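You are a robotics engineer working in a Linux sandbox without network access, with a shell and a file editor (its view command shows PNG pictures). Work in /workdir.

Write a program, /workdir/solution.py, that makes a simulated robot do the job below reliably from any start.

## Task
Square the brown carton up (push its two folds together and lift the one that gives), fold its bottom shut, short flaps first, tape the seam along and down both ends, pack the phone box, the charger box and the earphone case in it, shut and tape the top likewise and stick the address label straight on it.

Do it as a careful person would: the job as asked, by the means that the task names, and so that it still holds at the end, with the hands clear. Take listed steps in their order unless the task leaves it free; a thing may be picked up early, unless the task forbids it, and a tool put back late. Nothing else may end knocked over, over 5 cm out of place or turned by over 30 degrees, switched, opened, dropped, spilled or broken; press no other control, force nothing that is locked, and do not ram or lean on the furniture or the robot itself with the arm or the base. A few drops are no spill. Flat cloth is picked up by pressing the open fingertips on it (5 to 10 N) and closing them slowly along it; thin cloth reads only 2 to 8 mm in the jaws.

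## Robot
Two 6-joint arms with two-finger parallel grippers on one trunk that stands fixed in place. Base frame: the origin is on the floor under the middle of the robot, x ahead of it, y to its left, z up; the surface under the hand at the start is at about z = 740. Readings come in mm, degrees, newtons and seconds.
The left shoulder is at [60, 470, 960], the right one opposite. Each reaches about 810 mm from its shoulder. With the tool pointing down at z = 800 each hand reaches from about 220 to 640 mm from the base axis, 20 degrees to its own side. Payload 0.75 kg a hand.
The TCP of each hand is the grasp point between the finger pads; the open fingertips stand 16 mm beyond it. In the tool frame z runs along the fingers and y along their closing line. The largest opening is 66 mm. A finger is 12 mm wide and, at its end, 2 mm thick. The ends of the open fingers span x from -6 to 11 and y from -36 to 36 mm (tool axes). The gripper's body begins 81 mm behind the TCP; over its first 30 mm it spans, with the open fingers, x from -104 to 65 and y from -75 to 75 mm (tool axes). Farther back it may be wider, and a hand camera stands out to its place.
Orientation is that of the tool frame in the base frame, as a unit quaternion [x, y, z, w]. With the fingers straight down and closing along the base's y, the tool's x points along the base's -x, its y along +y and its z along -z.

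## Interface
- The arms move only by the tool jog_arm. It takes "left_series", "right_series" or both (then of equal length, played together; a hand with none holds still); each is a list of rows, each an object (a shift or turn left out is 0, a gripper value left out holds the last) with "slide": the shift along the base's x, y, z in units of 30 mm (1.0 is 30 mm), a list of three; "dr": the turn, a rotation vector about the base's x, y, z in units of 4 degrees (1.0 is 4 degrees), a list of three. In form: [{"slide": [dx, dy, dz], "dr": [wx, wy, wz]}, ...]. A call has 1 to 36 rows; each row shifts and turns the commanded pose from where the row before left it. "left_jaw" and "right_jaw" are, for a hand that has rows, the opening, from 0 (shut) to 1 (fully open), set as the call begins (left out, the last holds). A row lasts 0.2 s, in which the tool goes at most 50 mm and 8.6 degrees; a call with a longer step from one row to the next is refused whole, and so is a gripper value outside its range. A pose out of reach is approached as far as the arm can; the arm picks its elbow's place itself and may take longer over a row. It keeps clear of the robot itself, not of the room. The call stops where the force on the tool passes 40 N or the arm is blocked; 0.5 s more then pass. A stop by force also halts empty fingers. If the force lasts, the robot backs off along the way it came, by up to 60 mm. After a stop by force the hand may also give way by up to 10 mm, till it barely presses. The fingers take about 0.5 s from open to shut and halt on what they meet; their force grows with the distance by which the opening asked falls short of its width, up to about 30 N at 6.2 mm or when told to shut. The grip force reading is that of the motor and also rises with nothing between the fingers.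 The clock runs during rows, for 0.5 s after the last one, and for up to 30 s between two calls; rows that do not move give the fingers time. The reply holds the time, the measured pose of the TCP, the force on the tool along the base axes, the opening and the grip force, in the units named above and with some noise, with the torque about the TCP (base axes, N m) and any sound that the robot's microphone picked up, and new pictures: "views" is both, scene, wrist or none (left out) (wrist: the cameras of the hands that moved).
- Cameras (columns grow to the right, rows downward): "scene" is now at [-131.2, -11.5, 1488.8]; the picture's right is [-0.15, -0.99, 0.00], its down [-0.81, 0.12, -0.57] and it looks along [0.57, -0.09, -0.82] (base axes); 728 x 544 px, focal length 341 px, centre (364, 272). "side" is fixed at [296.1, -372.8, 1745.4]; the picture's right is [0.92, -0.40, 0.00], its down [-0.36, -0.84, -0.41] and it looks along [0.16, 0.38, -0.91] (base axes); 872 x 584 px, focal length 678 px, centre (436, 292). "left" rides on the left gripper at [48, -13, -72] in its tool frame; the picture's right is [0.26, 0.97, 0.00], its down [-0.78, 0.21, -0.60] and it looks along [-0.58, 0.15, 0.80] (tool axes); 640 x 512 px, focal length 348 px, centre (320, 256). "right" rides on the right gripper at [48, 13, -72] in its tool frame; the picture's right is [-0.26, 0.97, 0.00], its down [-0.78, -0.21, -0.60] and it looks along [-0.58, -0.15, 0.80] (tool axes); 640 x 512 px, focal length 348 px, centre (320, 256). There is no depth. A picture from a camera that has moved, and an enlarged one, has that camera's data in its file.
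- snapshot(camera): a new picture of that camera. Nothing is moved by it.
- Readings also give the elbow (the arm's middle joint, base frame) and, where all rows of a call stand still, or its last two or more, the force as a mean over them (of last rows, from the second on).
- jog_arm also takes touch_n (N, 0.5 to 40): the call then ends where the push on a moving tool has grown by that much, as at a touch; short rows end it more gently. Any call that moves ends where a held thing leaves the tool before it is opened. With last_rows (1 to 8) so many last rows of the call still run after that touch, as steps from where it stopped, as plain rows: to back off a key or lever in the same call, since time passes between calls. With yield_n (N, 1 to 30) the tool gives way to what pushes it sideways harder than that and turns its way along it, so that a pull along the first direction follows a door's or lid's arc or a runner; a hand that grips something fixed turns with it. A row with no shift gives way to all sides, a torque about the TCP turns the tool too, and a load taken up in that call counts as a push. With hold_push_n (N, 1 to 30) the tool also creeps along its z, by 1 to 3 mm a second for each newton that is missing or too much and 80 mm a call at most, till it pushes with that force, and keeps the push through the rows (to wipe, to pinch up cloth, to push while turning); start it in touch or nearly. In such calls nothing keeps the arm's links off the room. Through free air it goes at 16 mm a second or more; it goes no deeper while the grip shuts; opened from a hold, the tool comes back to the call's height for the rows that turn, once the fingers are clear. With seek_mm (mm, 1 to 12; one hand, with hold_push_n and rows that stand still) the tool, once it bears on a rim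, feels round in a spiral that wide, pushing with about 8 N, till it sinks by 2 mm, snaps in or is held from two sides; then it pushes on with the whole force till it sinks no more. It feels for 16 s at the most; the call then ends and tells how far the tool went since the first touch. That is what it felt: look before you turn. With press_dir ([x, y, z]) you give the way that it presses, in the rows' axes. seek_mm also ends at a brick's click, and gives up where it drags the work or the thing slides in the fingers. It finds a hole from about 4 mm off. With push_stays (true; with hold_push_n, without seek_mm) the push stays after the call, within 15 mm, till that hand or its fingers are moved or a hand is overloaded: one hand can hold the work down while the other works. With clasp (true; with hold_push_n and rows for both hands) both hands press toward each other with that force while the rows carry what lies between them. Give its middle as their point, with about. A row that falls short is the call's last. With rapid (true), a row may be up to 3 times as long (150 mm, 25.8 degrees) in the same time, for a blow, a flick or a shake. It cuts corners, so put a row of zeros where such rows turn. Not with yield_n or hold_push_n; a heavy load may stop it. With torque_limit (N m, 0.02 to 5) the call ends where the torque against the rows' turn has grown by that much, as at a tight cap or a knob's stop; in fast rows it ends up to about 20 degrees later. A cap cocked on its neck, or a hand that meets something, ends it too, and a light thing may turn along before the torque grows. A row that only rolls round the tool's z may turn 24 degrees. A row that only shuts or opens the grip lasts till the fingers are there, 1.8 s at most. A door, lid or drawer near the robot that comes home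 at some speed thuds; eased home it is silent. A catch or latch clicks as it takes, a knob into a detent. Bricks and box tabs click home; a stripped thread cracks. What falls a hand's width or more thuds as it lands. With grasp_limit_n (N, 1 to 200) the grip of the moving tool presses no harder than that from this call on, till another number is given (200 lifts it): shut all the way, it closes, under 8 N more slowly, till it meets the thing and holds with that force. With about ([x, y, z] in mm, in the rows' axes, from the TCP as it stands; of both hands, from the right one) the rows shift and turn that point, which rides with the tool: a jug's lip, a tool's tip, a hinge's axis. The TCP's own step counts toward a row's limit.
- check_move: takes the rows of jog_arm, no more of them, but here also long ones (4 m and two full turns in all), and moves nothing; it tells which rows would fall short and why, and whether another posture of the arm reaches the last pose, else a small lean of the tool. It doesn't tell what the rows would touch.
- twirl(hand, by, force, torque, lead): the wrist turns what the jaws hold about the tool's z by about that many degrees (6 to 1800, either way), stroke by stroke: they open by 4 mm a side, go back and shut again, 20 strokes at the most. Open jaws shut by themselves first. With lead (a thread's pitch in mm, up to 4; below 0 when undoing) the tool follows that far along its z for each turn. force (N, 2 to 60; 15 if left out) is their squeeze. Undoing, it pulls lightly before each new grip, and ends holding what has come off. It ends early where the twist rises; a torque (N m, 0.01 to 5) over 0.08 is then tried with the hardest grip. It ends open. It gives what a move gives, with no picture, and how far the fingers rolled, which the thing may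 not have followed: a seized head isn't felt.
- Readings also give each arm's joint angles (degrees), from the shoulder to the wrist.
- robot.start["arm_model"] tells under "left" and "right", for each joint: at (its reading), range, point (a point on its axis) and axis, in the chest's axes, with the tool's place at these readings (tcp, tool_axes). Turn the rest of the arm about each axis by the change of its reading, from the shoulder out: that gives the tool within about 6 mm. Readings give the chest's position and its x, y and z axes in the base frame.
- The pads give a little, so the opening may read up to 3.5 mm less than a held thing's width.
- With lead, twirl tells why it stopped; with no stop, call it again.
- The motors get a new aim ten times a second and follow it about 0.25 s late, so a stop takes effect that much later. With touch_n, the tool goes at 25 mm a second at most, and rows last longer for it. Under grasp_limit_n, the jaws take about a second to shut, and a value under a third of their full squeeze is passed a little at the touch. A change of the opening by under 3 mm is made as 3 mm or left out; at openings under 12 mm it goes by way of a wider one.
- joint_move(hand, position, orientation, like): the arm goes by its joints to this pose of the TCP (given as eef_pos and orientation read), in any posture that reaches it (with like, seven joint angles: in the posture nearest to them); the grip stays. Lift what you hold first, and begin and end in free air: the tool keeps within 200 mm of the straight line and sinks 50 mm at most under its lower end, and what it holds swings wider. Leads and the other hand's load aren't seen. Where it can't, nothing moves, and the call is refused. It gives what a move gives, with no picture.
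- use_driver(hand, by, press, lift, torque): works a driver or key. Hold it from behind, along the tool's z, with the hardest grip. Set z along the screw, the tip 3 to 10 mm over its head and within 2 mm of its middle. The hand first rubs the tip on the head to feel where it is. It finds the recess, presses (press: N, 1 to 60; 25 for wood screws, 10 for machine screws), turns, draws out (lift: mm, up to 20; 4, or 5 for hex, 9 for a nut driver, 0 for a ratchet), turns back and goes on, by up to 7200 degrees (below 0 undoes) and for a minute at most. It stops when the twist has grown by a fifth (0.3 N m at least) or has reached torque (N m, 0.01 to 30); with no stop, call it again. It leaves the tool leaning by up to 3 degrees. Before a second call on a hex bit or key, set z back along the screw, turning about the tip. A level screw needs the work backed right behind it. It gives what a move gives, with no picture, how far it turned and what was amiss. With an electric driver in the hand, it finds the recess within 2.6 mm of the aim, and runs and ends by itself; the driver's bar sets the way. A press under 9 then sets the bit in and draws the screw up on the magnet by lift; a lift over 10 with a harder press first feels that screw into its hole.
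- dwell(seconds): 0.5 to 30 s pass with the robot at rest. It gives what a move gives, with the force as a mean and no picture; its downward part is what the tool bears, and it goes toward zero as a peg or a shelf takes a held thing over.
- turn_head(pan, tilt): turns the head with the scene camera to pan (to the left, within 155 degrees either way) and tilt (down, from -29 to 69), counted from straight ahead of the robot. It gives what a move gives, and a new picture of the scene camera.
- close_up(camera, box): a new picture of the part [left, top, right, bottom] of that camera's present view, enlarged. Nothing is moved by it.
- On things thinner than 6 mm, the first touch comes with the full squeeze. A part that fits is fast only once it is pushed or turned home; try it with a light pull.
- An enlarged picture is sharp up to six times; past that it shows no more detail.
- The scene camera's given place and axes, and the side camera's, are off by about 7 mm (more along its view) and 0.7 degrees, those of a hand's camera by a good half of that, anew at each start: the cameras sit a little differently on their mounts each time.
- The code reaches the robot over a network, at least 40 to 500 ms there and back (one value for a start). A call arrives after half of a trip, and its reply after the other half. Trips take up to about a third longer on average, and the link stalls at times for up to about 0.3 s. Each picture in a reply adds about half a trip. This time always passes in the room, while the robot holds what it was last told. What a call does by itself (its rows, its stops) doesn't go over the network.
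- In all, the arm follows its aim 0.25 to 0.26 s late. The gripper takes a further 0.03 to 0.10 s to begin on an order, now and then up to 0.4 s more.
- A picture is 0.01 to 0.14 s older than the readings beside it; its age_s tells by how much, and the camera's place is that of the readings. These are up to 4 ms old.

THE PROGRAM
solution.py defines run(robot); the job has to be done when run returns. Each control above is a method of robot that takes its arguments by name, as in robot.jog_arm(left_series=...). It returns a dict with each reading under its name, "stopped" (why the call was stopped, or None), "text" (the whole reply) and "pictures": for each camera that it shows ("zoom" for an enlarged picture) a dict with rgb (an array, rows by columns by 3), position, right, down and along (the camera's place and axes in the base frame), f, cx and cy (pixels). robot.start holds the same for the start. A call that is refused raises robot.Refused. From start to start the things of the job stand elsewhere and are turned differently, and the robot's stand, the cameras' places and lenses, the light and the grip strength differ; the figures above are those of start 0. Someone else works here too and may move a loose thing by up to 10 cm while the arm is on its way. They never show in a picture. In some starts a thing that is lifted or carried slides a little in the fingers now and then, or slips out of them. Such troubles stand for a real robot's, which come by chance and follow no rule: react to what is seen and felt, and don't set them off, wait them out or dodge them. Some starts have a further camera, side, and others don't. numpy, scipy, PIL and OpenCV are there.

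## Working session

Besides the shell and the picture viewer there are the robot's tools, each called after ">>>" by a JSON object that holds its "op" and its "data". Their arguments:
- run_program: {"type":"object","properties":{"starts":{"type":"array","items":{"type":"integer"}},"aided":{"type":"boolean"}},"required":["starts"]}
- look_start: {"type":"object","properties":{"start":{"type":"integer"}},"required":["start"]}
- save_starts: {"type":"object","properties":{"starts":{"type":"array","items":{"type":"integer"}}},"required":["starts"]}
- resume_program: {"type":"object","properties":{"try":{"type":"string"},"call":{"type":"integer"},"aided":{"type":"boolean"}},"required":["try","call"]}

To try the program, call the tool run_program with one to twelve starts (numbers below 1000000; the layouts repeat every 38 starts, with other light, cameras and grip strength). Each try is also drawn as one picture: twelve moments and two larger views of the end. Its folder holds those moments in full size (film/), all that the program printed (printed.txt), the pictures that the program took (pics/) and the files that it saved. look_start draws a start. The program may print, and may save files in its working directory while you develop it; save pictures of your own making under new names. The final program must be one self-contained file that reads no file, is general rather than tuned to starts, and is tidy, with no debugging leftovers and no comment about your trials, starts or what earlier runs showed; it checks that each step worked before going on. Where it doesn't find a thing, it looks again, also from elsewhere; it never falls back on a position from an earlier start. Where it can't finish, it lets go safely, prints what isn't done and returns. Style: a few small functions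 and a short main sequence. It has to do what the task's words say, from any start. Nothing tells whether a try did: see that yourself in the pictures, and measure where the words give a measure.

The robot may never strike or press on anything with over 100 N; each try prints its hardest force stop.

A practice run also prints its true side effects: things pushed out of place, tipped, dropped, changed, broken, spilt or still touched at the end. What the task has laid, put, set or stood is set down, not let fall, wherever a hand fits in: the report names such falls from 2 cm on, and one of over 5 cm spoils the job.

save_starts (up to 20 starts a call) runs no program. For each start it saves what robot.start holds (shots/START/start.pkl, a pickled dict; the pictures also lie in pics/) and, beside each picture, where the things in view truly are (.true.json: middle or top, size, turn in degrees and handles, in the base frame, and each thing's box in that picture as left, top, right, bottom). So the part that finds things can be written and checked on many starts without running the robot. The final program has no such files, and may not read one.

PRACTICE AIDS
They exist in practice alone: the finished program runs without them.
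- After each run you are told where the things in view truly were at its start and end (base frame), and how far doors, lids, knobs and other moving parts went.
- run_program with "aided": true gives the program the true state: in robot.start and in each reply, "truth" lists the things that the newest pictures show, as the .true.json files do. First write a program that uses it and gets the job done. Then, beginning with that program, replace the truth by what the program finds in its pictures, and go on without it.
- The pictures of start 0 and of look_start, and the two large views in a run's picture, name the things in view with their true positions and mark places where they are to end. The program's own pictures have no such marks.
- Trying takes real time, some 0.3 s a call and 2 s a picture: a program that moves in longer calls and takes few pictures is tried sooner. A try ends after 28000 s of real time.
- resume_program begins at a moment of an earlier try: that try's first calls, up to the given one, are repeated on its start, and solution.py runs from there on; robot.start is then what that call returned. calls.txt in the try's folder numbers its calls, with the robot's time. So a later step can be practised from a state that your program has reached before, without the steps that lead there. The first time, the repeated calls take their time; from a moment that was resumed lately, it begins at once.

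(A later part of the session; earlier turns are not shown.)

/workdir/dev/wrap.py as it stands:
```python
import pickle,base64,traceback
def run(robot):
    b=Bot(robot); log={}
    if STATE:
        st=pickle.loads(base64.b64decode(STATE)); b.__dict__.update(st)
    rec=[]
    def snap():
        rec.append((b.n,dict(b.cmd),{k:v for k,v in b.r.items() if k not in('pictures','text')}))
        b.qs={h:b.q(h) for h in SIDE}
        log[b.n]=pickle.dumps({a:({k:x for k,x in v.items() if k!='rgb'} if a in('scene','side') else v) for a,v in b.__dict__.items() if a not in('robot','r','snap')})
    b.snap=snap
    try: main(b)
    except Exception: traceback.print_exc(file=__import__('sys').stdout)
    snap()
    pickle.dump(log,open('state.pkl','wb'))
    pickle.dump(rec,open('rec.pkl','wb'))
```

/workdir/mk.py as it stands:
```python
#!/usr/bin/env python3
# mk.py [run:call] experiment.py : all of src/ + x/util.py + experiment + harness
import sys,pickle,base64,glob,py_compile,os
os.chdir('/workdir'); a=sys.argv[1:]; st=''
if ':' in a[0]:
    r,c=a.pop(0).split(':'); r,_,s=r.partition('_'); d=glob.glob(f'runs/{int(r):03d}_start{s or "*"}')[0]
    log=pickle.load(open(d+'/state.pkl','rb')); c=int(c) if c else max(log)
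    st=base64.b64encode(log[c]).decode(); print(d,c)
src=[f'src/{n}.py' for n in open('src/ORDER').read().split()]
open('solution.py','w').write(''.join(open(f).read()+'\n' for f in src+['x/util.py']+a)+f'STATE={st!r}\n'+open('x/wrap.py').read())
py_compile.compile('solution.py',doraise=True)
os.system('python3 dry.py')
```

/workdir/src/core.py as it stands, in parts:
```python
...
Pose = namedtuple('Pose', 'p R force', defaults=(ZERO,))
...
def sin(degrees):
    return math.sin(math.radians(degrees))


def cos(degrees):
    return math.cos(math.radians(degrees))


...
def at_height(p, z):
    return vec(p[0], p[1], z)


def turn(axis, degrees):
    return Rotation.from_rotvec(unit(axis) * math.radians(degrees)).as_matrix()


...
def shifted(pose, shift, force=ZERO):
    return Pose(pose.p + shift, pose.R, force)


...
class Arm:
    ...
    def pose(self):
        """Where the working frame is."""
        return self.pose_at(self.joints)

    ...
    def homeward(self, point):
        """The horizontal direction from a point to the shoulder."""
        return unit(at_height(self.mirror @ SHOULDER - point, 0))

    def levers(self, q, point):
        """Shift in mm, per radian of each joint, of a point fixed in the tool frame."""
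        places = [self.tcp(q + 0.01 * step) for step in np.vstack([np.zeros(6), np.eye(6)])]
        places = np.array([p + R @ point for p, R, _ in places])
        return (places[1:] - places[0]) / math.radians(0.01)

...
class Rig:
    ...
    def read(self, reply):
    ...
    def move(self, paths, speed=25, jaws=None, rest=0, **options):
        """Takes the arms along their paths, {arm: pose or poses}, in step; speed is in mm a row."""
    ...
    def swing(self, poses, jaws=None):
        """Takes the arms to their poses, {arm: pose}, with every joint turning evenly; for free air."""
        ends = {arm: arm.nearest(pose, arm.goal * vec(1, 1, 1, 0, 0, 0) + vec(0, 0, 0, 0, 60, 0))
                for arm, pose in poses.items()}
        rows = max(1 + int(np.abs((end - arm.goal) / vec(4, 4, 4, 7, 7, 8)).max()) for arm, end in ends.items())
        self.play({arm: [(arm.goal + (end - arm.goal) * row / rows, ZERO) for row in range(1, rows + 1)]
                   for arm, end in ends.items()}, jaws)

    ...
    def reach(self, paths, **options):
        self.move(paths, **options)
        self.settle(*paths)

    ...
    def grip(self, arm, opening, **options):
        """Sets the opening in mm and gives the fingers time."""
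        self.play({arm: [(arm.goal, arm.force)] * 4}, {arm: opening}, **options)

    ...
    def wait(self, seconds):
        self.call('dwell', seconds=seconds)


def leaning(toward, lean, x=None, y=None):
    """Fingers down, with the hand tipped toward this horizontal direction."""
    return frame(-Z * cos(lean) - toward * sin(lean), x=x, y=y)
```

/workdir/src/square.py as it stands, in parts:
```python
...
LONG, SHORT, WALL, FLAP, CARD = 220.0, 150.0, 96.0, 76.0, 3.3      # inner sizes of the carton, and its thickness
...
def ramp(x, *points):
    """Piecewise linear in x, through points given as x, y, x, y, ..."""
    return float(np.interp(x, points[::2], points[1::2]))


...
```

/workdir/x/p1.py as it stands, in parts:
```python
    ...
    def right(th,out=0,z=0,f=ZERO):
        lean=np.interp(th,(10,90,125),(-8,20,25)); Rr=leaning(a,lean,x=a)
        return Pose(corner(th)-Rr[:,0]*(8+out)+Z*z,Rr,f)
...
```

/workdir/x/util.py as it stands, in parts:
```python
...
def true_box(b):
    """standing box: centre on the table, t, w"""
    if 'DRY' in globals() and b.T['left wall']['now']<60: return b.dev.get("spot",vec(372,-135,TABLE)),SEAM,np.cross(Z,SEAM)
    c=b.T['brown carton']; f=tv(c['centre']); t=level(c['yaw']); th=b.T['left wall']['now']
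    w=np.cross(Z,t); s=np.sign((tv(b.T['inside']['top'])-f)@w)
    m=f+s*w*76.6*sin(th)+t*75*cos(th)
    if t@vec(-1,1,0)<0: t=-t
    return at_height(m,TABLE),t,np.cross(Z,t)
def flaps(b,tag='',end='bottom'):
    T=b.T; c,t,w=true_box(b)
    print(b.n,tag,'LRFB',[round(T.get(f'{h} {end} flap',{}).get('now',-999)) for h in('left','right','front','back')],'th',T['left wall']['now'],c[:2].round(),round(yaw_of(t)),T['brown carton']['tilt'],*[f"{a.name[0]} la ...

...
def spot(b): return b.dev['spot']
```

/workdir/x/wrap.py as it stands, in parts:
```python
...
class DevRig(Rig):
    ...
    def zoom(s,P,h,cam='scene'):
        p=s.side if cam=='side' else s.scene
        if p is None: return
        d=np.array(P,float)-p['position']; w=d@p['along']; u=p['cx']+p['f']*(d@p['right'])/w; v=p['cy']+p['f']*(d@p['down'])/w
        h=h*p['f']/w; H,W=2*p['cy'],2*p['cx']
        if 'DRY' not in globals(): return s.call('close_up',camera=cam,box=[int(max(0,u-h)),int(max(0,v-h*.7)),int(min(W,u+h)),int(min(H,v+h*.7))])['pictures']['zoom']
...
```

View /workdir/runs/075_start25/film.png

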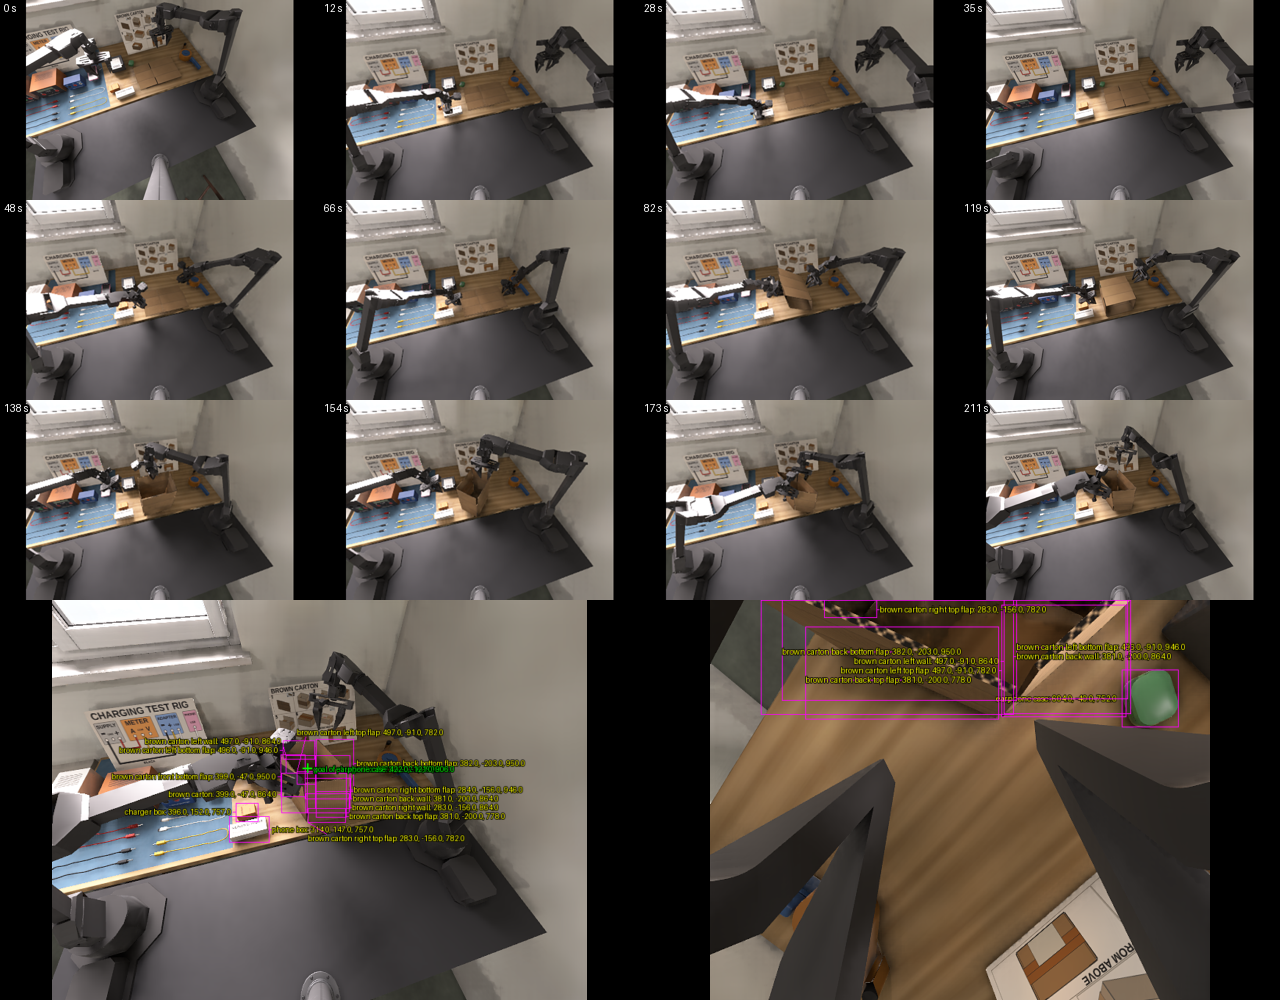

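```bash
cd /workdir; cat > src/flaps.py <<'E'
# ---------------------------------------------------------------- flaps

# A standing carton: the middle of its upper rim, at the height of the long flaps' hinges, and the way of its seam.
Box = namedtuple('Box', 'top along')


def on_flap(hinge, outward, angle, radius, R, gap=0.0):
    """Fingertips on the outside of a flap that is folded in by angle."""
    normal = Z * sin(angle) + outward * cos(angle)
    clear = CARD / 2 + 6 * abs(R[:, 0] @ normal) + gap
    return Pose(hinge + (Z * cos(angle) - outward * sin(angle)) * radius + normal * clear, R)


def pinching_long_flap(arm, box, spread, up=0.0):
    """A hand round the long flap on its own side, near its own end, with the flap bent outward by spread."""
    end = box.along * arm.side
    outward = np.cross(end, Z)
    tilt = turn(np.cross(Z, outward), spread)
    return Pose(box.top + end * 60 + outward * (SHORT + CARD) / 2 + tilt @ Z * (42 + up), tilt @ leaning(end, 35, x=end))


def fold_short_flap(rig, box, folder, holder, spread):
    """One hand holds the carton by a long flap; the other creases its short flap past level, so that it stays down."""
    outward = box.along * folder.side
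    hinge = box.top + outward * (LONG + CARD) / 2 - 4 * Z + np.cross(Z, outward) * 6

    def folding(angle, gap=0.0, radius=None):
        R = leaning(outward, ramp(angle, 90, 24, 135, 14), x=outward)
        return on_flap(hinge, outward, angle, radius or ramp(angle, 60, 55, 130, 34), R, gap)

    rig.swing({holder: pinching_long_flap(holder, box, spread, up=75), folder: folding(0, 25, 110)}, jaws={holder: 56, folder: 50})
    rig.reach({holder: pinching_long_flap(holder, box, spread), folder: folding(0, 25)}, speed=15)
    rig.grip(holder, 0)
    rig.move({holder: pinching_long_flap(holder, box, 15)}, speed=8); flaps(rig,'held',END)
    for a in (30,60,90,130):
        rig.move({folder: [folding(x) for x in (a-30,a-15,a)]}, speed=8); flaps(rig,a,END)
    rig.zoom(box.top,200)
    rig.wait(30)
    rig.wait(30)
    rig.move({folder: [folding(100), folding(60), folding(0, 25, 110)], holder: pinching_long_flap(holder, box, 3)}, speed=15)
    rig.grip(holder, 40)
    rig.move({holder: pinching_long_flap(holder, box, 0, up=75)}); flaps(rig,'free',END)
E
cat > x/f1.py <<'E'
END='bottom'
def main(b):
    b.move({b.right:shifted(b.right.target,30*Z)})
    for f,h in (b.arms,b.arms[::-1]):
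        c,t,w=true_box(b); fold_short_flap(b,Box(at_height(c,912),t),f,h,0)
E
./mk.py 75:58 x/f1.py
```

```text
dry right: [  20.    9.   28.    0.   78. -137.] .. [ 50.  45. 101.  38. 116.  93.] left: [ 40.  16.  57. -19.  34.  18.] .. [74. 41. 95. 27. 69. 40.]
runs/075_start25 58
```

```bash
cd /workdir; python3 - <<'E'
s=open('src/flaps.py').read()
s=s.replace("""    def folding(angle, gap=0.0, radius=None):""","""    def folding(angle, gap=0.0):""")
s=s.replace("radius or ramp(angle, 60, 55, 130, 34), R, gap)\n","ramp(angle, 60, 55, 130, 34), R, gap)\n\n    clear = folder.raised(folding(0, 25), 55)")
s=s.replace("folding(0, 25, 110)","clear")
open('src/flaps.py','w').write(s)
s=open('src/core.py').read()
s=s.replace("""    def levers(self""","""    def raised(self, pose, height):
        \"\"\"A pose this far above another, tipped toward the shoulder if it can't be reached otherwise.\"\"\"
        axis = np.cross(Z, self.homeward(pose.p))
        poses = [Pose(pose.p + height * Z, turn(axis, lean) @ pose.R) for lean in range(0, 45, 4)]
        return next(filter(self.reaches, poses), poses[0])

    def levers(self""")
open('src/core.py','w').write(s)
E
./mk.py 75:58 x/f1.py
```

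```text
dry right: [  20.    9.   46.    0.   78. -137.] .. [ 50.  41. 101.  38. 103.  93.] left: [ 40.  16.  57. -19.  34.  18.] .. [74. 41. 95. 27. 69. 40.]
runs/075_start25 58
```

>>> {"op": "resume_program", "data": {"try": "075_start25", "call": 58, "aided": true}}

```text
start 25: the program ran to its end; ended at 337 s after 33 calls; force stops 0; side effects: none; picture: runs/076_start25/film.png
truly, at the start (base frame, mm): brown carton middle [430.0, -145.0, 742.0], turned -90.0 degrees; phone box middle [320.0, 80.0, 757.0], turned -88.0 degrees; brown carton inside top [388.0, -145.0, 818.0], turned -90.0 degrees; charger box middle [396.0, 152.0, 757.0], turned 4.0 degrees; earphone case middle [604.0, -40.0, 752.0], turned -114.0 degrees; address label middle [585.0, 80.0, 815.0], turned -90.0 degrees; brown carton back wall middle [430.0, -295.0, 751.0], turned to 178.0 degrees (shut 90.0, open 0.0); brown carton back top flap middle [516.0, -295.0, 751.0], turned to 0.0 degrees (shut 90.0, open 0.0); brown carton back bottom flap middle [344.0, -295.0, 751.0], turned to 0.0 degrees (shut 90.0, open 0.0); brown carton front top flap middle [516.0, -145.0, 742.0], turned to 0.0 degrees (shut 90.0, open 0.0); brown carton left wall middle [430.0, -110.0, 748.0], turned to 2.0 degrees (shut 90.0, open 0.0); brown carton left top flap middle [512.0, -110.0, 748.0], turned to 0.0 degrees (shut 90.0, open 0.0); brown carton front bottom flap middle [344.0, -145.0, 742.0], turned to 0.0 degrees (shut 90.0, open 0.0); brown carton left bottom flap middle [348.0, -110.0, 748.0], turned to 0.0 degrees (shut 90.0, open 0.0); blue tape gun middle [464.0, -543.0, 769.0], turned 5.0 degrees; yellow test lead middle [325.0, 336.0, 743.0]
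truly, at the end (base frame, mm): brown carton middle [452.0, -126.0, 864.0], turned 134.0 degrees; phone box middle [314.0, 147.0, 757.0], turned -88.0 degrees; brown carton inside top [396.0, -179.0, 906.0], turned 134.0 degrees; charger box middle [396.0, 152.0, 757.0], turned 4.0 degrees; earphone case middle [604.0, -40.0, 752.0], turned -114.0 degrees; address label middle [585.0, 80.0, 815.0], turned -90.0 degrees; brown carton left bottom flap middle [453.0, -226.0, 946.0], turned to 1.5 degrees (shut 90.0, open 0.0); brown carton front bottom flap middle [452.0, -125.0, 950.0], turned to -0.6 degrees (shut 90.0, open 0.0); brown carton right bottom flap middle [301.0, -63.0, 946.0], turned to -1.0 degrees (shut 90.0, open 0.0); brown carton back bottom flap middle [301.0, -168.0, 950.0], turned to -6.0 degrees (shut 90.0, open 0.0); brown carton left wall middle [454.0, -227.0, 864.0], turned to 60.6 degrees (shut 90.0, open 0.0); brown carton right wall middle [301.0, -64.0, 864.0], turned to 60.6 degrees (shut 90.0, open 0.0); brown carton back wall middle [303.0, -165.0, 864.0], turned to 119.4 degrees (shut 90.0, open 0.0); brown carton left top flap middle [454.0, -227.0, 782.0], turned to 0.0 degrees (shut 90.0, open 0.0); brown carton right top flap middle [301.0, -64.0, 782.0], turned to -0.0 degrees (shut 90.0, open 0.0); brown carton front top flap middle [451.0, -126.0, 778.0], turned to 0.2 degrees (shut 90.0, open 0.0)
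truly, parts that move: brown carton back wall turns from 90 (shut) to 0 (open) degrees: 178 at the start, 45 to 178 on the way, 119.4 at the end; brown carton back top flap turns from 90 (shut) to 0 (open) degrees: 0 at the start, -0.1 to 1.5 on the way, 1.4 at the end; brown carton back bottom flap turns from 90 (shut) to 0 (open) degrees: 0 at the start, -19 to 0 on the way, -6 at the end; brown carton front top flap turns from 90 (shut) to 0 (open) degrees: 0 at the start, -3 to 2 on the way, 0.2 at the end; brown carton left wall turns from 90 (shut) to 0 (open) degrees: 2 at the start, 2 to 135 on the way, 60.6 at the end; brown carton left top flap turns from 90 (shut) to 0 (open) degrees: 0 at the start, 0 to 0 on the way, 0 at the end; brown carton front bottom flap turns from 90 (shut) to 0 (open) degrees: 0 at the start, -9.6 to 3 on the way, -0.6 at the end; brown carton left bottom flap turns from 90 (shut) to 0 (open) degrees: 0 at the start, -3.1 to 12.3 on the way, 1.5 at the end
64 held LRFB [-2, 0, 0, -11] th 80.7 [ 371. -111.] 144 94 l lag[-0.  1.  2.] F3 r lag[ 0.  1. -0.] F11
65 30 LRFB [-2, 4, 0, -10] th 55.3 [ 392. -141.] 143 95 l lag[-1. -3. -1.] F14 r lag[ 3.  0. -0.] F10
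66 60 LRFB [-1, 10, 0, -10] th 40.3 [ 396. -160.] 142 94 l lag[-1. -2. -4.] F15 r lag[ 4.  1. -0.] F10
67 90 LRFB [-1, 8, 0, -9] th 36.3 [ 396. -165.] 144 96 l lag[ 2.  3. -1.] F4 r lag[4. 0. 0.] F8
68 130 LRFB [-1, 6, 0, -9] th 35.8 [ 396. -164.] 144 97 l lag[ 5.  2. -7.] F15 r lag[ 4. -0. -0.] F9
74 free LRFB [-1, 1, 0, -6] th 63.5 [ 393. -174.] 138 90 l lag[ 0. -0.  3.] F12 r lag[ 0. -0.  1.] F5
81 held LRFB [-1, -7, -6, -6] th 67.8 [ 388. -159.] 135 86 l lag[ 1.  4. -4.] F14 r lag[1. 1. 2.] F12
82 30 LRFB [6, -7, -8, -6] th 55.7 [ 381. -146.] 135 87 l lag[-0.  1. -3.] F8 r lag[ 8. -1. -0.] F16
83 60 LRFB [12, -8, -10, -6] th 42.3 [ 381. -128.] 136 89 l lag[-1.  0. -3.] F7 r lag[11. -1. -2.] F13
84 90 LRFB [12, -8, -10, -6] th 39.6 [ 384. -123.] 138 89 l lag[-0.  3. -4.] F5 r lag[ 7. -1. -2.] F7
85 130 LRFB [9, -8, -9, -6] th 40.0 [ 385. -122.] 138 88 l lag[ 0.  4. -4.] F5 r lag[ 9. -4. -3.] F13
91 free LRFB [2, -1, -1, -6] th 60.6 [ 378. -146.] 134 90 l lag[-1. -2.  0.] F16 r lag[-2.  0.  0.] F13
```

```bash
cd /workdir; ls dev; for r in 036 037 038 039 040 041; do echo == $r; cut -c1-110 runs/${r}_*/printed.txt | head -24; done; cat dev/e17.py
```

```text
c.py
e1.py
e10.py
e11.py
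e12.py
e13.py
e14.py
e15.py
e16.py
e17.py
e18.py
e19.py
e2.py
e20.py
e21.py
e22.py
e3.py
e4.py
e5.py
e6.py
e7.py
e8.py
e9.py
g.py
lib.py
s.py
wrap.py
== 036
time: 153.3
left_eef_pos: [301.1, 201.1, 1050.7]
left_orientation: [0.669, -0.626, 0.29, 0.275]
left_wrist_force: [3.7, -2.4, -0.7]
left_wrist_torque: [0.05, -0.02, 0.02]
left_width: 65.8
left_grip_force: 0.1
left_joint angles: [27.9, -16.3, 0.0, 121.3, 48.3, 57.0, 100.8]
left_elbow: [36.1, 483.1, 1264.7]
right_eef_pos: [498.4, -157.8, 1016.5]
right_orientation: [0.905, 0.426, -0.022, 0.004]
right None ['stopped', 'text', 'time', 'chest position', 'chest axes', 'head pan, tilt', 'truth', 'pictures']
76 0 81.9 [367.0, -152.0, 864.0] [12.4  5.8  8.8] [ 6.9 -7.2  8.8] 65.8
78 rel 48.4 [364.0, -150.0, 864.0] [-14.1  -9.5  -5.1] [ 1.2 -1.4  7.1] 66.1
79 -28 112.3 [365.0, -149.0, 864.0] [6.3 3.4 6.1] [ 4.4 -4.9 13. ] 65.8
81 rel 59.5 [364.0, -149.0, 864.0] [-13.1 -10.1  -4.2] [1.  0.2 6.9] 66.1
82 -28 115.3 [363.0, -147.0, 864.0] [4.5 2.1 6.9] [ 4.3 -3.5 10.8] 65.8
84 rel 69.8 [363.0, -147.0, 864.0] [-13.8  -9.   -4. ] [ 0.7 -0.9  8.1] 66.1
85 -28 124.4 [360.0, -144.0, 864.0] [9.8 7.3 4.8] [ 1.8 -3.8  4.1] 66.1
86 0.7 124.5 [366.0, -150.0, 864.0] [8.3 6.4 2.3] [ 0.6 -1.9  3.7] 45.8
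87 0.5 129.8 [369.0, -156.0, 864.0] [-5.4 -2.9  0.6] [-0.8 -2.5  4. ] 33.9
STOP 88 stopped in row 3 (right hand): the held thing left the tool; the commanded pose is now the
[88]  L [ 300.7  201.8 1052.4] e[0.7 1.8 2.4] F[ 0.3  0.1 -0.4] w65.8 R [ 502.6 -163.5  901.5] e[0. 0. 0.] F[-
[88]  ctn [369.0, -161.0, 865.0] -41.0 90 in [419.0, -103.0, 907.0] kbf=-11 ktf=0 kw=92 fbf=-1 ftf=1 lbf=60 lw
== 037
TEXT 51 left joints allow a turn about the tool's z of: [90.0, -250.0] right joints allow a turn about the too
STOP 52 stopped in row 23 (right hand): the force on the tool passed its limit at 40 N (the readin
[52]  L [424.4 -18.8 922. ] e[0. 0. 0.] F[-1.9  3.1  0. ] w65.8 R [ 440.2 -187.1  972.3] e[0. 0. 0.] F[-2.2 -1
[52]  ctn [336.0, -92.0, 863.0] -47.0 90 in [393.0, -41.0, 906.0] kbf=-14 ktf=2 kw=145 fbf=-3 ftf=-9 lbf=2 lw=
Traceback (most recent call last):
  File "solution.py", line 189, in run
    try: main(b)
         ~~~~^^^
  File "solution.py", line 170, in main
    sweep([(a,60-a/7) for a in range(0,126,5)]); f('125'); b.zoom(V,250)
    ~~~~~^^^^^^^^^^^^^^^^^^^^^^^^^^^^^^^^^^^^^^
  File "solution.py", line 168, in sweep
    def sweep(L,**k): b.move(**{h:[Q(h,a,r=r,**k) for a,r in L] for h in SIDE},v=15)
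                      ~~~~~~^^^^^^^^^^^^^^^^^^^^^^^^^^^^^^^^^^^^^^^^^^^^^^^^^^^^^^^^
  File "solution.py", line 109, in move
    if 'touch_n' not in k and 'torque_limit' not in k: s.show(); s.carton(); raise RuntimeError('stop')
                                                                             ^^^^^^^^^^^^^^^^^^^^^^^^^^
RuntimeError: stop
== 038
51 pre [0.0, -0.0] 87.5 [414.0, -106.0, 906.0] -87.0 [-7.1  5.6 -1.6][-0.9  3.2 -2.2] [ 0.7 -0.2  4. ][1.1 0.5
[[-0.   1.   0. ]
 [ 0.7  0.  -0.7]
 [-0.7 -0.  -0.7]] [[ 0.  -1.  -0.1]
 [-0.7 -0.1  0.7]
 [-0.7  0.  -0.7]]
TEXT 52 left joints allow a turn about the tool's z of: [100.0, -250.0] right joints allow a turn about the to
52 0 [0.0, 0.5] 87.3 [417.0, -101.0, 906.0] -85.0 [-6.2  7.2 -0.5][-1.   3.  -3.3] [-2.7 -1.4  2.2][-1.5  0.3 
TEXT 54 left joints allow a turn about the tool's z of: [100.0, -240.0] right joints allow a turn about the to
54 8 [4.3, 4.9] 86.8 [417.0, -101.0, 906.0] -85.0 [-6.9  8.4 -0.1][ 2.9  5.9 -3.2] [-2.8 -2.8  2.2][ 0.  -2.9 
TEXT 56 left joints allow a turn about the tool's z of: [100.0, -240.0] right joints allow a turn about the to
56 16 [8.5, 9.1] 85.8 [417.0, -100.0, 906.0] -85.0 [-6.6  9.6  0.5][ 6.2  8.7 -3.6] [-5.3 -4.6  2. ][ 1.9 -7.4
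TEXT 58 left joints allow a turn about the tool's z of: [100.0, -240.0] right joints allow a turn about the to
58 24 [5.9, 9.2] 67.2 [406.0, -80.0, 906.0] -63.0 [-8.4  9.9  0.2][ 4.1  6.3 -3.9] [-5.1 -5.1  1.5][ 1.8 -7.6 
TEXT 60 left joints allow a turn about the tool's z of: [100.0, -240.0] right joints allow a turn about the to
60 32 [7.5, 11.8] 61.8 [405.0, -75.0, 906.0] -61.0 [-8.2 11.8  1.5][ 4.5  7.4 -1.7] [-4.1 -6.1  2.4][  5.4 -11
TEXT 62 left joints allow a turn about the tool's z of: [100.0, -240.0] right joints allow a turn about the to
62 40 [9.4, 15.0] 56.8 [406.0, -71.0, 906.0] -60.0 [-9.2 12.1  1.4][ 3.3  7.7 -3.3] [-2.4 -6.5  4.1][  8.8 -14
== 039
52 8 [6.9, 7.6] 80.3 [416.0, -93.0, 906.0] -83.0 [-6.9  8.1 -0.5][ 1.8  5.1 -2.3] [ 9.   0.6 -1.4][ 2.8 -3.1 -
53 16 [5.0, 5.1] 61.0 [420.0, -69.0, 906.0] -65.0 [-8.4  8.  -0.5][ 0.3  3.5 -2. ] [ 3.  -1.  -0.1][ 0.4 -1.6 
54 24 [2.7, 4.1] 56.4 [418.0, -64.0, 906.0] -55.0 [-8.   8.1 -0.3][-0.3  4.1 -2.6] [-5.4 -3.7  1.9][-0.3 -2.8 
55 32 [2.5, 4.1] 50.6 [426.0, -58.0, 906.0] -48.0 [-8.2  9.2  0. ][ 0.3  4.  -3. ] [-4.3 -3.1  1.9][-0.6 -2.9 
56 50 [2.4, 2.7] 42.8 [425.0, -55.0, 906.0] -44.0 [-8.6  9.8  1. ][ 0.4  4.3 -3.6] [-5.2 -4.7  6.1][ 3.9 -4.8 
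57 125 [1.5, 9.5] 33.1 [407.0, -48.0, 906.0] -32.0 [ 0.6 -1.4  3.3][0.2 1.  1.8] [-0.8  1.1 21.8][ 4.4  9.8 30
58 held [1.5, 9.5] 33.1 [407.0, -48.0, 906.0] -32.0 [ 0.6 -1.4  3.3][0.2 1.  1.8] [-0.8  1.1 21.8][ 4.4  9.8 3
59 rel [1.4, 3.5] 60.2 [404.0, -80.0, 914.0] -35.0 [ 8.7 -9.5 -3.2][  0.7   1.  -13.8] [ 1.2  0.3 -6.7][-1.6  
61 held [1.4, 4.8] 32.1 [374.0, -54.0, 903.0] -21.0 [-0.5  0.5  0.8][-0.5  1.4 -4. ] [-5.9 -0.3 21.5][-2.4 13.
62 rel [1.4, 1.1] 57.5 [386.0, -87.0, 912.0] -26.0 [ 8.4 -8.9 -3.1][ -0.3  -0.6 -15.2] [ 1.6  0.9 -5.5][-1.3  
65 held [1.4, 3.6] 26.7 [357.0, -64.0, 901.0] -14.0 [0.6 0.2 0. ][-1.1  2.5 -4.5] [-6.4 -0.5 18.5][-5.5 14.6 2
66 rel [1.4, 0.9] 51.7 [381.0, -92.0, 907.0] -25.0 [ 9.8 -9.8 -2.8][  0.5  -0.2 -15.2] [ 1.3  0.3 -5.6][-2.5  
67 rolled [1.5, 18.0] 55.5 [358.0, -81.0, 943.0] -31.0 [-8.3  8.3 -2.3][-1.3  2.6 -4. ] [3.7 1.9 0.6][ 0.3  1.
68 150 [-1.4, 32.3] 40.6 [355.0, -75.0, 910.0] -33.0 [10.  -8.1  9. ][10.3  4.1  5.2] [ 0.4 -2.5  7.4][-0.6  0
70 rel [-1.2, 23.1] 42.4 [345.0, -71.0, 937.0] -28.0 [  9.7 -12.   -2.2][ -1.2  -1.5 -17.1] [ 1.4  1.2 -5.9][-
== 040
16 lying LRFB [-0.0, None, 0.0, 0.0] th 27.5 [354.0, -157.0, 819.0] -91.0 0 l[ 7. -4. -1.][ 2.  1. -1.] r[ 2. 
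TEXT 19 right hand out of reach, approached as far as the arm can: row 1 (row 1: the arm would meet the robot'
TEXT 20 right hand out of reach, approached as far as the arm can: row 1 (row 1: the arm would meet the robot'
TEXT 21 right hand out of reach, approached as far as the arm can: row 1 (row 1: the arm would meet the robot'
23 pinch LRFB [0.0, None, 0.0, 0.0] th 26.2 [365.0, -161.0, 818.0] -85.0 0 l[ 4. -3. -1.][ 0.  2. -0.] r[-1. -
24 hang LRFB [0.0, None, 0.0, 0.0] th 26.2 [365.0, -161.0, 818.0] -85.0 0 l[ 3. -3. -1.][-0.  2. -0.] r[-13. -
25 stood LRFB [0.0, None, 0.0, 0.0] th 26.2 [365.0, -161.0, 818.0] -85.0 0 l[ 4. -2. -2.][-0.  2. -0.] r[18. 1
[ 341. -291.  908.]
28 0 LRFB [0.0, -0.0, 0.0, 0.0] th 26.2 [365.0, -161.0, 818.0] -85.0 0 l[-10.  16.  -2.][ 0.  1. -5.] r[15. 10
UNREACH 28 left reach [ 351.  -173.9  978. ] 4 line [191]
Traceback (most recent call last):
  File "solution.py", line 208, in run
    try: main(b)
         ~~~~^^^
  File "solution.py", line 191, in main
    fold_short(b,'left',c+t*110-w*10,t)
    ~~~~~~~~~~^^^^^^^^^^^^^^^^^^^^^^^^^
  File "solution.py", line 179, in fold_short
    for a in (0,10,20,40,75): b.go(h,*Q(a,60-a/7),v=10); flaps(b,a,end)
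                              ~~~~^^^^^^^^^^^^^^^^^^^^^
  File "solution.py", line 114, in go
    return s.move(**{h:p if isinstance(p,list) else (p,R)},**k)
           ~~~~~~^^^^^^^^^^^^^^^^^^^^^^^^^^^^^^^^^^^^^^^^^^^^^^
  File "solution.py", line 91, in move
== 041
39 start LRFB [0.0, -0.0, 0.1, -3.9] th 69.7 [418.0, -142.0, 906.0] -88.0 90 l[-2.  2. -2.][1. 3. 2.] r[ 9.  6
[ 411. -191.  908.] {'name': 'brown carton back wall', 'centre': [488.0, -191.0, 864.0], 'moves': 'turns', 'ax
       [-0.,  1.,  0.],
       [ 0.,  0., -1.]])), 'right': (array([ 490., -220.,  955.]), array([[ 0., -1.,  0.],
       [-1.,  0.,  0.],
       [ 0.,  0., -1.]]))}
41 0 LRFB [3.0, -0.0, 0.1, -3.7] th 81.1 [412.0, -171.0, 906.0] -88.0 90 l[-10.  11.  -2.][ 3.  7. -5.] r[ 5. 
42 10 LRFB [4.5, -0.0, 0.1, -3.7] th 85.7 [411.0, -183.0, 906.0] -88.0 90 l[-10.  12.  -1.][ 5.  8. -4.] r[5. 
43 20 LRFB [9.5, -0.0, 0.1, -3.7] th 86.5 [410.0, -186.0, 906.0] -87.0 90 l[-11.  15.  -1.][12. 12. -5.] r[5. 
44 40 LRFB [15.2, -0.0, 0.1, -3.7] th 87.7 [413.0, -195.0, 906.0] -87.0 90 l[-11.  18.   0.][22. 20. -4.] r[5.
45 75 LRFB [26.5, -0.0, 0.1, -3.8] th 89.4 [418.0, -207.0, 906.0] -88.0 90 l[-8. 18. 11.][29. 21. 16.] r[ 5. -
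UNREACH 45 left reach [ 421.  -118.1  936.9] 3 line [188]
Traceback (most recent call last):
  File "solution.py", line 205, in run
    try: main(b)
         ~~~~^^^
  File "solution.py", line 188, in main
    fold_short(b,'left',c+t*110-w*10,t)
    ~~~~~~~~~~^^^^^^^^^^^^^^^^^^^^^^^^^
  File "solution.py", line 180, in fold_short
    b.go(h,[Q(75,50),Q(80,48,30,False)],jaw=0,w=8); flaps(b,'rolled',end)
    ~~~~^^^^^^^^^^^^^^^^^^^^^^^^^^^^^^^^^^^^^^^^^^
  File "solution.py", line 114, in go
    return s.move(**{h:p if isinstance(p,list) else (p,R)},**k)
def main(b):
    flaps(b,'start'); f=b.T['back wall']; t=Y; w=-X; c=A(f['centre'])+w*77; c[2]=908
    print(c,f,b.cmd)
    fold_short(b,'left',c+t*110-w*10,t)
    b.zoom(c,250)
    R=frame(-Z-t,x=-Z); P=c+w*77+t*70+Z*52
    b.go('left',[(P+(0,40,70),R),(P+(0,20,40),R)],jaw=1); b.reach(left=(P,R),v=15); b.by('left',(0,0,0),jaw=0,rest=3); flaps(b,'left holds')
    b.by('right',(0,0,0),jaw=1,rest=2); b.by('right',(-20,-20,60)); flaps(b,'right off')
    fold_short(b,'right',c-t*110,-t); b.zoom(c,250)
```

```bash
cd /workdir; ls runs/031*; for r in 029 030 031 042; do echo == $r; cut -c1-230 runs/${r}_*/printed.txt | head -22; done; cat dev/e12.py
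```

```text
calls.txt
film
film.png
pics
printed.txt
solution.py
state.pkl
== 029
[40]  ctn [341.0, -145.0, 864.0] -88.0 90 in [418.0, -142.0, 906.0] kbf=-4 ktf=1 kw=110 ftf=1 lw=70 rw=70
[41] 115 ctn [349.0, -256.0, 864.0] -88.0 90 in [425.0, -253.0, 906.0] kbf=-4 ktf=1 kw=67 ftf=1 lw=113 rw=113
[41]  L [ 388.7 -103.6  895.4] e[-0.5  5.  -4.6] F[-8.6 11.5  1.2] w0.0 R [ 491.1 -216.7  960.3] e[1.1 3.3 5.3] F[4.9 4.5 9.1] w2.4 
[43] back ctn [349.0, -256.0, 864.0] -88.0 90 in [426.0, -253.0, 906.0] kbf=-4 ktf=1 kw=67 ftf=1 lw=113 rw=113
[44] 125 ctn [362.0, -278.0, 864.0] -88.0 90 in [438.0, -275.0, 906.0] kbf=-4 ktf=1 kw=57 ftf=1 lw=123 rw=123
[44]  L [ 397.4 -118.8  893.8] e[-0.1  5.1 -6.2] F[-9.4 13.7  0.9] w0.0 R [ 490.9 -216.7  960.3] e[0.9 3.3 5.3] F[3.9 2.5 7.5] w2.4 
[45] back ctn [361.0, -278.0, 864.0] -88.0 90 in [438.0, -274.0, 906.0] kbf=-4 ktf=1 kw=57 ftf=1 lw=123 rw=123
[46] open ctn [348.0, -252.0, 864.0] -77.0 90 in [422.0, -235.0, 906.0] kbf=-10 ktf=1 kw=88 ftf=1 lw=92 rw=92
[47] free ctn [347.0, -251.0, 864.0] -76.0 90 in [422.0, -233.0, 906.0] kbf=-10 ktf=1 kw=93 ftf=1 lw=87 rw=87
UNREACH left reach [ 404.2 -161.7  954. ] -1
Traceback (most recent call last):
  File "solution.py", line 184, in run
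    try: main(b)
         ~~~~^^^
  File "solution.py", line 171, in main
    b.move(**{h:[Q(h,a) for a in range(0,top+1,5)] for h in SIDE},v=15); b.carton(str(top)); b.show(); b.zoom(V,250)
    ~~~~~~^^^^^^^^^^^^^^^^^^^^^^^^^^^^^^^^^^^^^^^^^^^^^^^^^^^^^^^^^^^^^
  File "solution.py", line 91, in move
    if bad: print('UNREACH',h,bad); assert k.pop('anyway',0)
                                           ~~~~~^^^^^^^^^^^^
AssertionError
== 030
[46]  ctn [338.0, -213.0, 864.0] -87.0 85 in [411.0, -208.0, 912.0] kbf=-8 ktf=1 kw=86 ftf=1 lw=94 rw=94
[48]  ctn [337.0, -111.0, 864.0] -87.0 90 in [414.0, -107.0, 906.0] kbf=-3 ktf=1 kw=88 ftf=1 lw=92 rw=92
[49] open ctn [337.0, -111.0, 864.0] -87.0 90 in [414.0, -107.0, 906.0] kbf=-10 ktf=1 kw=88 ftf=1 lw=92 rw=92
[50] free ctn [338.0, -110.0, 864.0] -87.0 90 in [414.0, -106.0, 906.0] kbf=-10 ktf=1 kw=92 ftf=1 lw=88 rw=88
[52] 90 ctn [344.0, -87.0, 864.0] -42.0 90 in [395.0, -30.0, 906.0] kbf=-12 ktf=1 kw=155 fbf=-2 ftf=-3 lbf=2 lw=25 rbf=5 rw=25
[52]  L [411.1 -41.1 936.3] e[ 0.4  2.2 10.5] F[-7.3 11.9  9. ] w0.0 R [ 425.7 -173.6  938. ] e[ 8.4 -4.9 12.2] F[-3.  -5.   8.5] w0.0 
[54] rel ctn [339.0, -126.0, 864.0] -41.0 90 in [389.0, -68.0, 906.0] kbf=-12 kw=126 fbf=-1 ftf=-3 lbf=1 lw=54 rbf=1 rw=54
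[55] 115 ctn [347.0, -86.0, 864.0] -41.0 90 in [397.0, -28.0, 906.0] kbf=-14 ktf=-3 kw=159 fbf=-3 ftf=-3 lbf=4 lw=21 rbf=9 rw=21
[55]  L [411.2 -46.4 928.9] e[ 0.6 -5.5 27.8] F[-5.7  6.7 17.7] w0.0 R [ 430.8 -170.6  924.2] e[13.4  0.5 23.1] F[ 1.  -4.9 20.1] w0.0 
[57] rel ctn [343.0, -135.0, 909.0] -42.0 89 in [392.0, -78.0, 953.0] kbf=-14 ktf=-1 kw=121 fbf=-4 ftf=-3 lbf=2 lw=59 rbf=1 rw=59
[58] 130 ctn [334.0, -84.0, 864.0] -36.0 90 in [379.0, -22.0, 906.0] kbf=-12 ktf=6 kw=157 ftf=-4 lbf=1 lw=23 rbf=5 rw=23
[58]  L [409.4 -33.4 888.3] e[-0.8  0.9  0.6] F[ 1.8 -0.7  3.3] w0.0 R [ 422.3 -162.1  922.6] e[ 4.5 15.6 34.9] F[-1.7 -0.2 28.5] w0.0 
[60] rel ctn [336.0, -161.0, 897.0] -27.0 87 in [364.0, -92.0, 943.0] kbf=-12 ktf=1 kw=119 fbf=-1 ftf=-1 lbf=1 lw=61 rbf=1 rtf=-2 rw=61
== 031
[52] 30 ctn [339.0, -113.0, 864.0] -83.0 90 in [415.0, -104.0, 906.0] kbf=-10 ktf=1 kw=93 ftf=1 lbf=25 lw=87 rbf=23 rw=87
[52]  L [418.8   0.1 972.2] e[ 9.9  9.1 -1.5] F[-6.4 11.2  1. ] w65.8 R [ 423.8 -210.2  977.6] e[ 4.7 -7.2  3.9] F[-5.4 -5.3  1.7] w66.1 
[53] 60 ctn [338.0, -113.0, 864.0] -83.0 90 in [414.0, -104.0, 906.0] kbf=-10 ktf=0 kw=93 ftf=1 lbf=54 lw=87 rbf=51 rw=87
[53]  L [419.2 -24.1 955.4] e[9.  9.6 0.9] F[-8.2 11.8  2.3] w65.8 R [ 421.8 -183.5  959.1] e[ 4.  -5.2  4.6] F[-6.  -5.7  3.1] w66.1 
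[54] 90 ctn [339.0, -115.0, 864.0] -83.0 90 in [415.0, -106.0, 906.0] kbf=-10 ktf=1 kw=93 fbf=-1 ftf=1 lbf=89 lw=87 rbf=82 rw=87
[54]  L [421.  -36.1 929.4] e[10.2  9.2  3.6] F[-7.  11.3  4.4] w65.8 R [ 422.  -169.8  931.9] e[ 4.8 -3.1  6.1] F[-1.3 -3.4  6.3] w66.1 
[56] rel ctn [333.0, -115.0, 864.0] -82.0 90 in [409.0, -105.0, 906.0] kbf=-10 kw=93 fbf=-1 ftf=1 lbf=47 lw=87 rbf=43 rw=87
[57] 115 ctn [340.0, -115.0, 864.0] -82.0 90 in [416.0, -105.0, 906.0] kbf=-10 kw=93 fbf=-1 ftf=-3 lbf=112 lw=87 rbf=87 rw=87
[57]  L [408.7 -44.8 906.1] e[-2.  -2.1  5.8] F[-2.3  1.9  4. ] w65.8 R [ 426.2 -168.4  925.5] e[ 8.9  0.9 25.2] F[-0.1 -7.6 24.3] w66.1 
[59] rel ctn [333.0, -116.0, 864.0] -83.0 90 in [409.0, -106.0, 906.0] kbf=-10 ktf=1 kw=90 fbf=-1 ftf=-3 lbf=60 lw=90 rbf=48 rw=90
STOP 60 stopped in row 22 (right hand): the force on the tool passed its limit at 40 N (the readin
[60]  L [407.3 -39.6 896.1] e[0. 0. 0.] F[-3.7  3.   0.8] w65.8 R [ 427.9 -167.7  925.4] e[0. 0. 0.] F[1.3 0.2 1.1] w65.8 
[60]  ctn [337.0, -112.0, 864.0] -82.0 90 in [413.0, -102.0, 906.0] kbf=-10 ktf=1 kw=93 fbf=1 ftf=-1 lbf=122 lw=87 rbf=88 rw=87
Traceback (most recent call last):
  File "solution.py", line 176, in run
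    try: main(b)
         ~~~~^^^
  File "solution.py", line 163, in main
    b.move(**{h:[Q(h,a) for a in range(s,top+1,5)] for h in SIDE},v=15); b.carton(str(top)); b.show(); b.zoom(V,250)
    ~~~~~~^^^^^^^^^^^^^^^^^^^^^^^^^^^^^^^^^^^^^^^^^^^^^^^^^^^^^^^^^^^^^
  File "solution.py", line 107, in move
    if 'touch_n' not in k and 'torque_limit' not in k: s.show(); s.carton(); raise RuntimeError('stop')
== 042
[419. -96. 908.] [-0.7  0.7 -0. ]
75 over LRFB [60.2, 48.2, -1.4, -10.0] th 86.4 [419.0, -96.0, 906.0] -43.0 90 l[ 4. -8.  2.][-1.  0. -6.] r[12.  6.  2.][ 2.  4. -8.]
76 70 LRFB [62.7, 71.3, -1.7, -10.0] th 86.4 [420.0, -96.0, 906.0] -43.0 90 l[-8. 14.  1.][-4.  4. -0.] r[17.  9.  4.][ 6. -2. -7.]
77 100 LRFB [95.2, 90.6, -1.4, -10.1] th 87.4 [422.0, -98.0, 906.0] -43.0 90 l[0. 1. 7.][-1.  0.  5.] r[6. 2. 6.][ 9. -5.  4.]
78 130 LRFB [138.9, 109.6, -1.5, -10.1] th 87.3 [419.0, -91.0, 906.0] -43.0 90 l[  8. -12.   2.][ 2.  3. -6.] r[-0.  1.  9.][ 1.  5. 14.]
79 150 LRFB [149.2, 134.2, -1.4, -10.1] th 86.9 [416.0, -88.0, 906.0] -43.0 90 l[  9. -15.   3.][ 6.  3. -3.] r[-8. -3.  4.][-6. 12.  7.]
80 165 LRFB [148.1, 138.1, -1.4, -10.1] th 87.6 [414.0, -82.0, 906.0] -43.0 90 l[ 13. -20.   4.][12.  1.  4.] r[-16.  -2.   7.][-14.  24.  12.]
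82 dwelt LRFB [148.2, 138.1, -1.4, -10.1] th 87.7 [414.0, -80.0, 906.0] -43.0 90 l[  9. -10.   2.][11.  3.  4.] r[-6.  4.  9.][-14.  26.  12.]
83 rel LRFB [93.9, 94.9, -1.4, -10.1] th 87.4 [419.0, -91.0, 906.0] -42.0 90 l[  8. -14.  -0.][  2.   0. -16.] r[-10.  -6.  -3.][ 1.  4. -2.]
84 up LRFB [93.9, 94.9, -1.4, -10.1] th 87.4 [419.0, -91.0, 906.0] -42.0 90 l[  6. -13.   1.][  1.   0. -15.] r[-14.  -7.  -4.][ 2. -1. -0.]
def main(b):
    Rb=lambda be: frame((cosd(be),0,-sind(be)),x=(0,-1,0))
    V=A(420,-170,860)
    b.go('right',(490,-220,990),Rb(80),v=15); b.carton(); b.zoom(V,250)
    b.go('right',(490,-220,990),Rb(100),v=15); b.carton(); b.zoom(V,250)
    b.go('right',(490,-220,955),Rb(90),v=15); b.carton(); b.show(); b.zoom(V,250)
    b.by('right',(0,0,0),jaw=1,rest=3); b.carton('open')
    b.by('right',(-20,0,80),v=15); b.carton('free'); b.zoom(V,250); b.zoom(V,250,'side')
    for k,t in b.T.items():
        if 'flap' in k or 'wall' in k: print(k,t['centre'],t['pivot'],t['axis'])
```

```bash
cd /workdir
python3 - <<'E'
s=open('src/flaps.py').read()
s=s.replace(" - 4 * Z + np.cross(Z, outward) * 6\n"," - 4 * Z\n")
s=s.replace("        return on_flap(hinge, outward, angle, ramp(angle, 60, 55, 130, 34), R, gap)","        aside = np.cross(Z, outward) * ramp(angle, 60, 29, 100, 7)\n        return on_flap(hinge + aside, outward, angle, ramp(angle, 60, 60, 130, 34), R, gap)")
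s=s.replace("folder: 50}","folder: 66}").replace("box, 15)}","box, 22)}")
open('src/flaps.py','w').write(s)
E
./mk.py 75:58 x/f1.py
```

```text
dry right: [  18.    9.   29.    0.   73. -146.] .. [ 50.  50. 107.  43. 111.  93.] left: [ 40.  16.  51. -19.  31.   6.] .. [76. 42. 95. 27. 73. 42.]
runs/075_start25 58
```

```bash
cd /workdir; python3 - <<'E'
s=open('src/flaps.py').read()
s=s.replace("ramp(angle, 60, 29, 100, 7)","ramp(angle, 60, 29 if folder is rig.left else 7, 100, 7)")
s=s.replace("ramp(angle, 90, 24, 135, 14)","ramp(angle, 90, 24 if folder is rig.left else 14, 135, 14)")
open('src/flaps.py','w').write(s)
E
./mk.py 75:58 x/f1.py
```

```text
dry right: [  18.    9.   51.    0.   73. -146.] .. [ 50.  37. 107.  43. 101.  93.] left: [ 40.  16.  51. -19.  31.   6.] .. [76. 42. 95. 27. 73. 42.]
runs/075_start25 58
```

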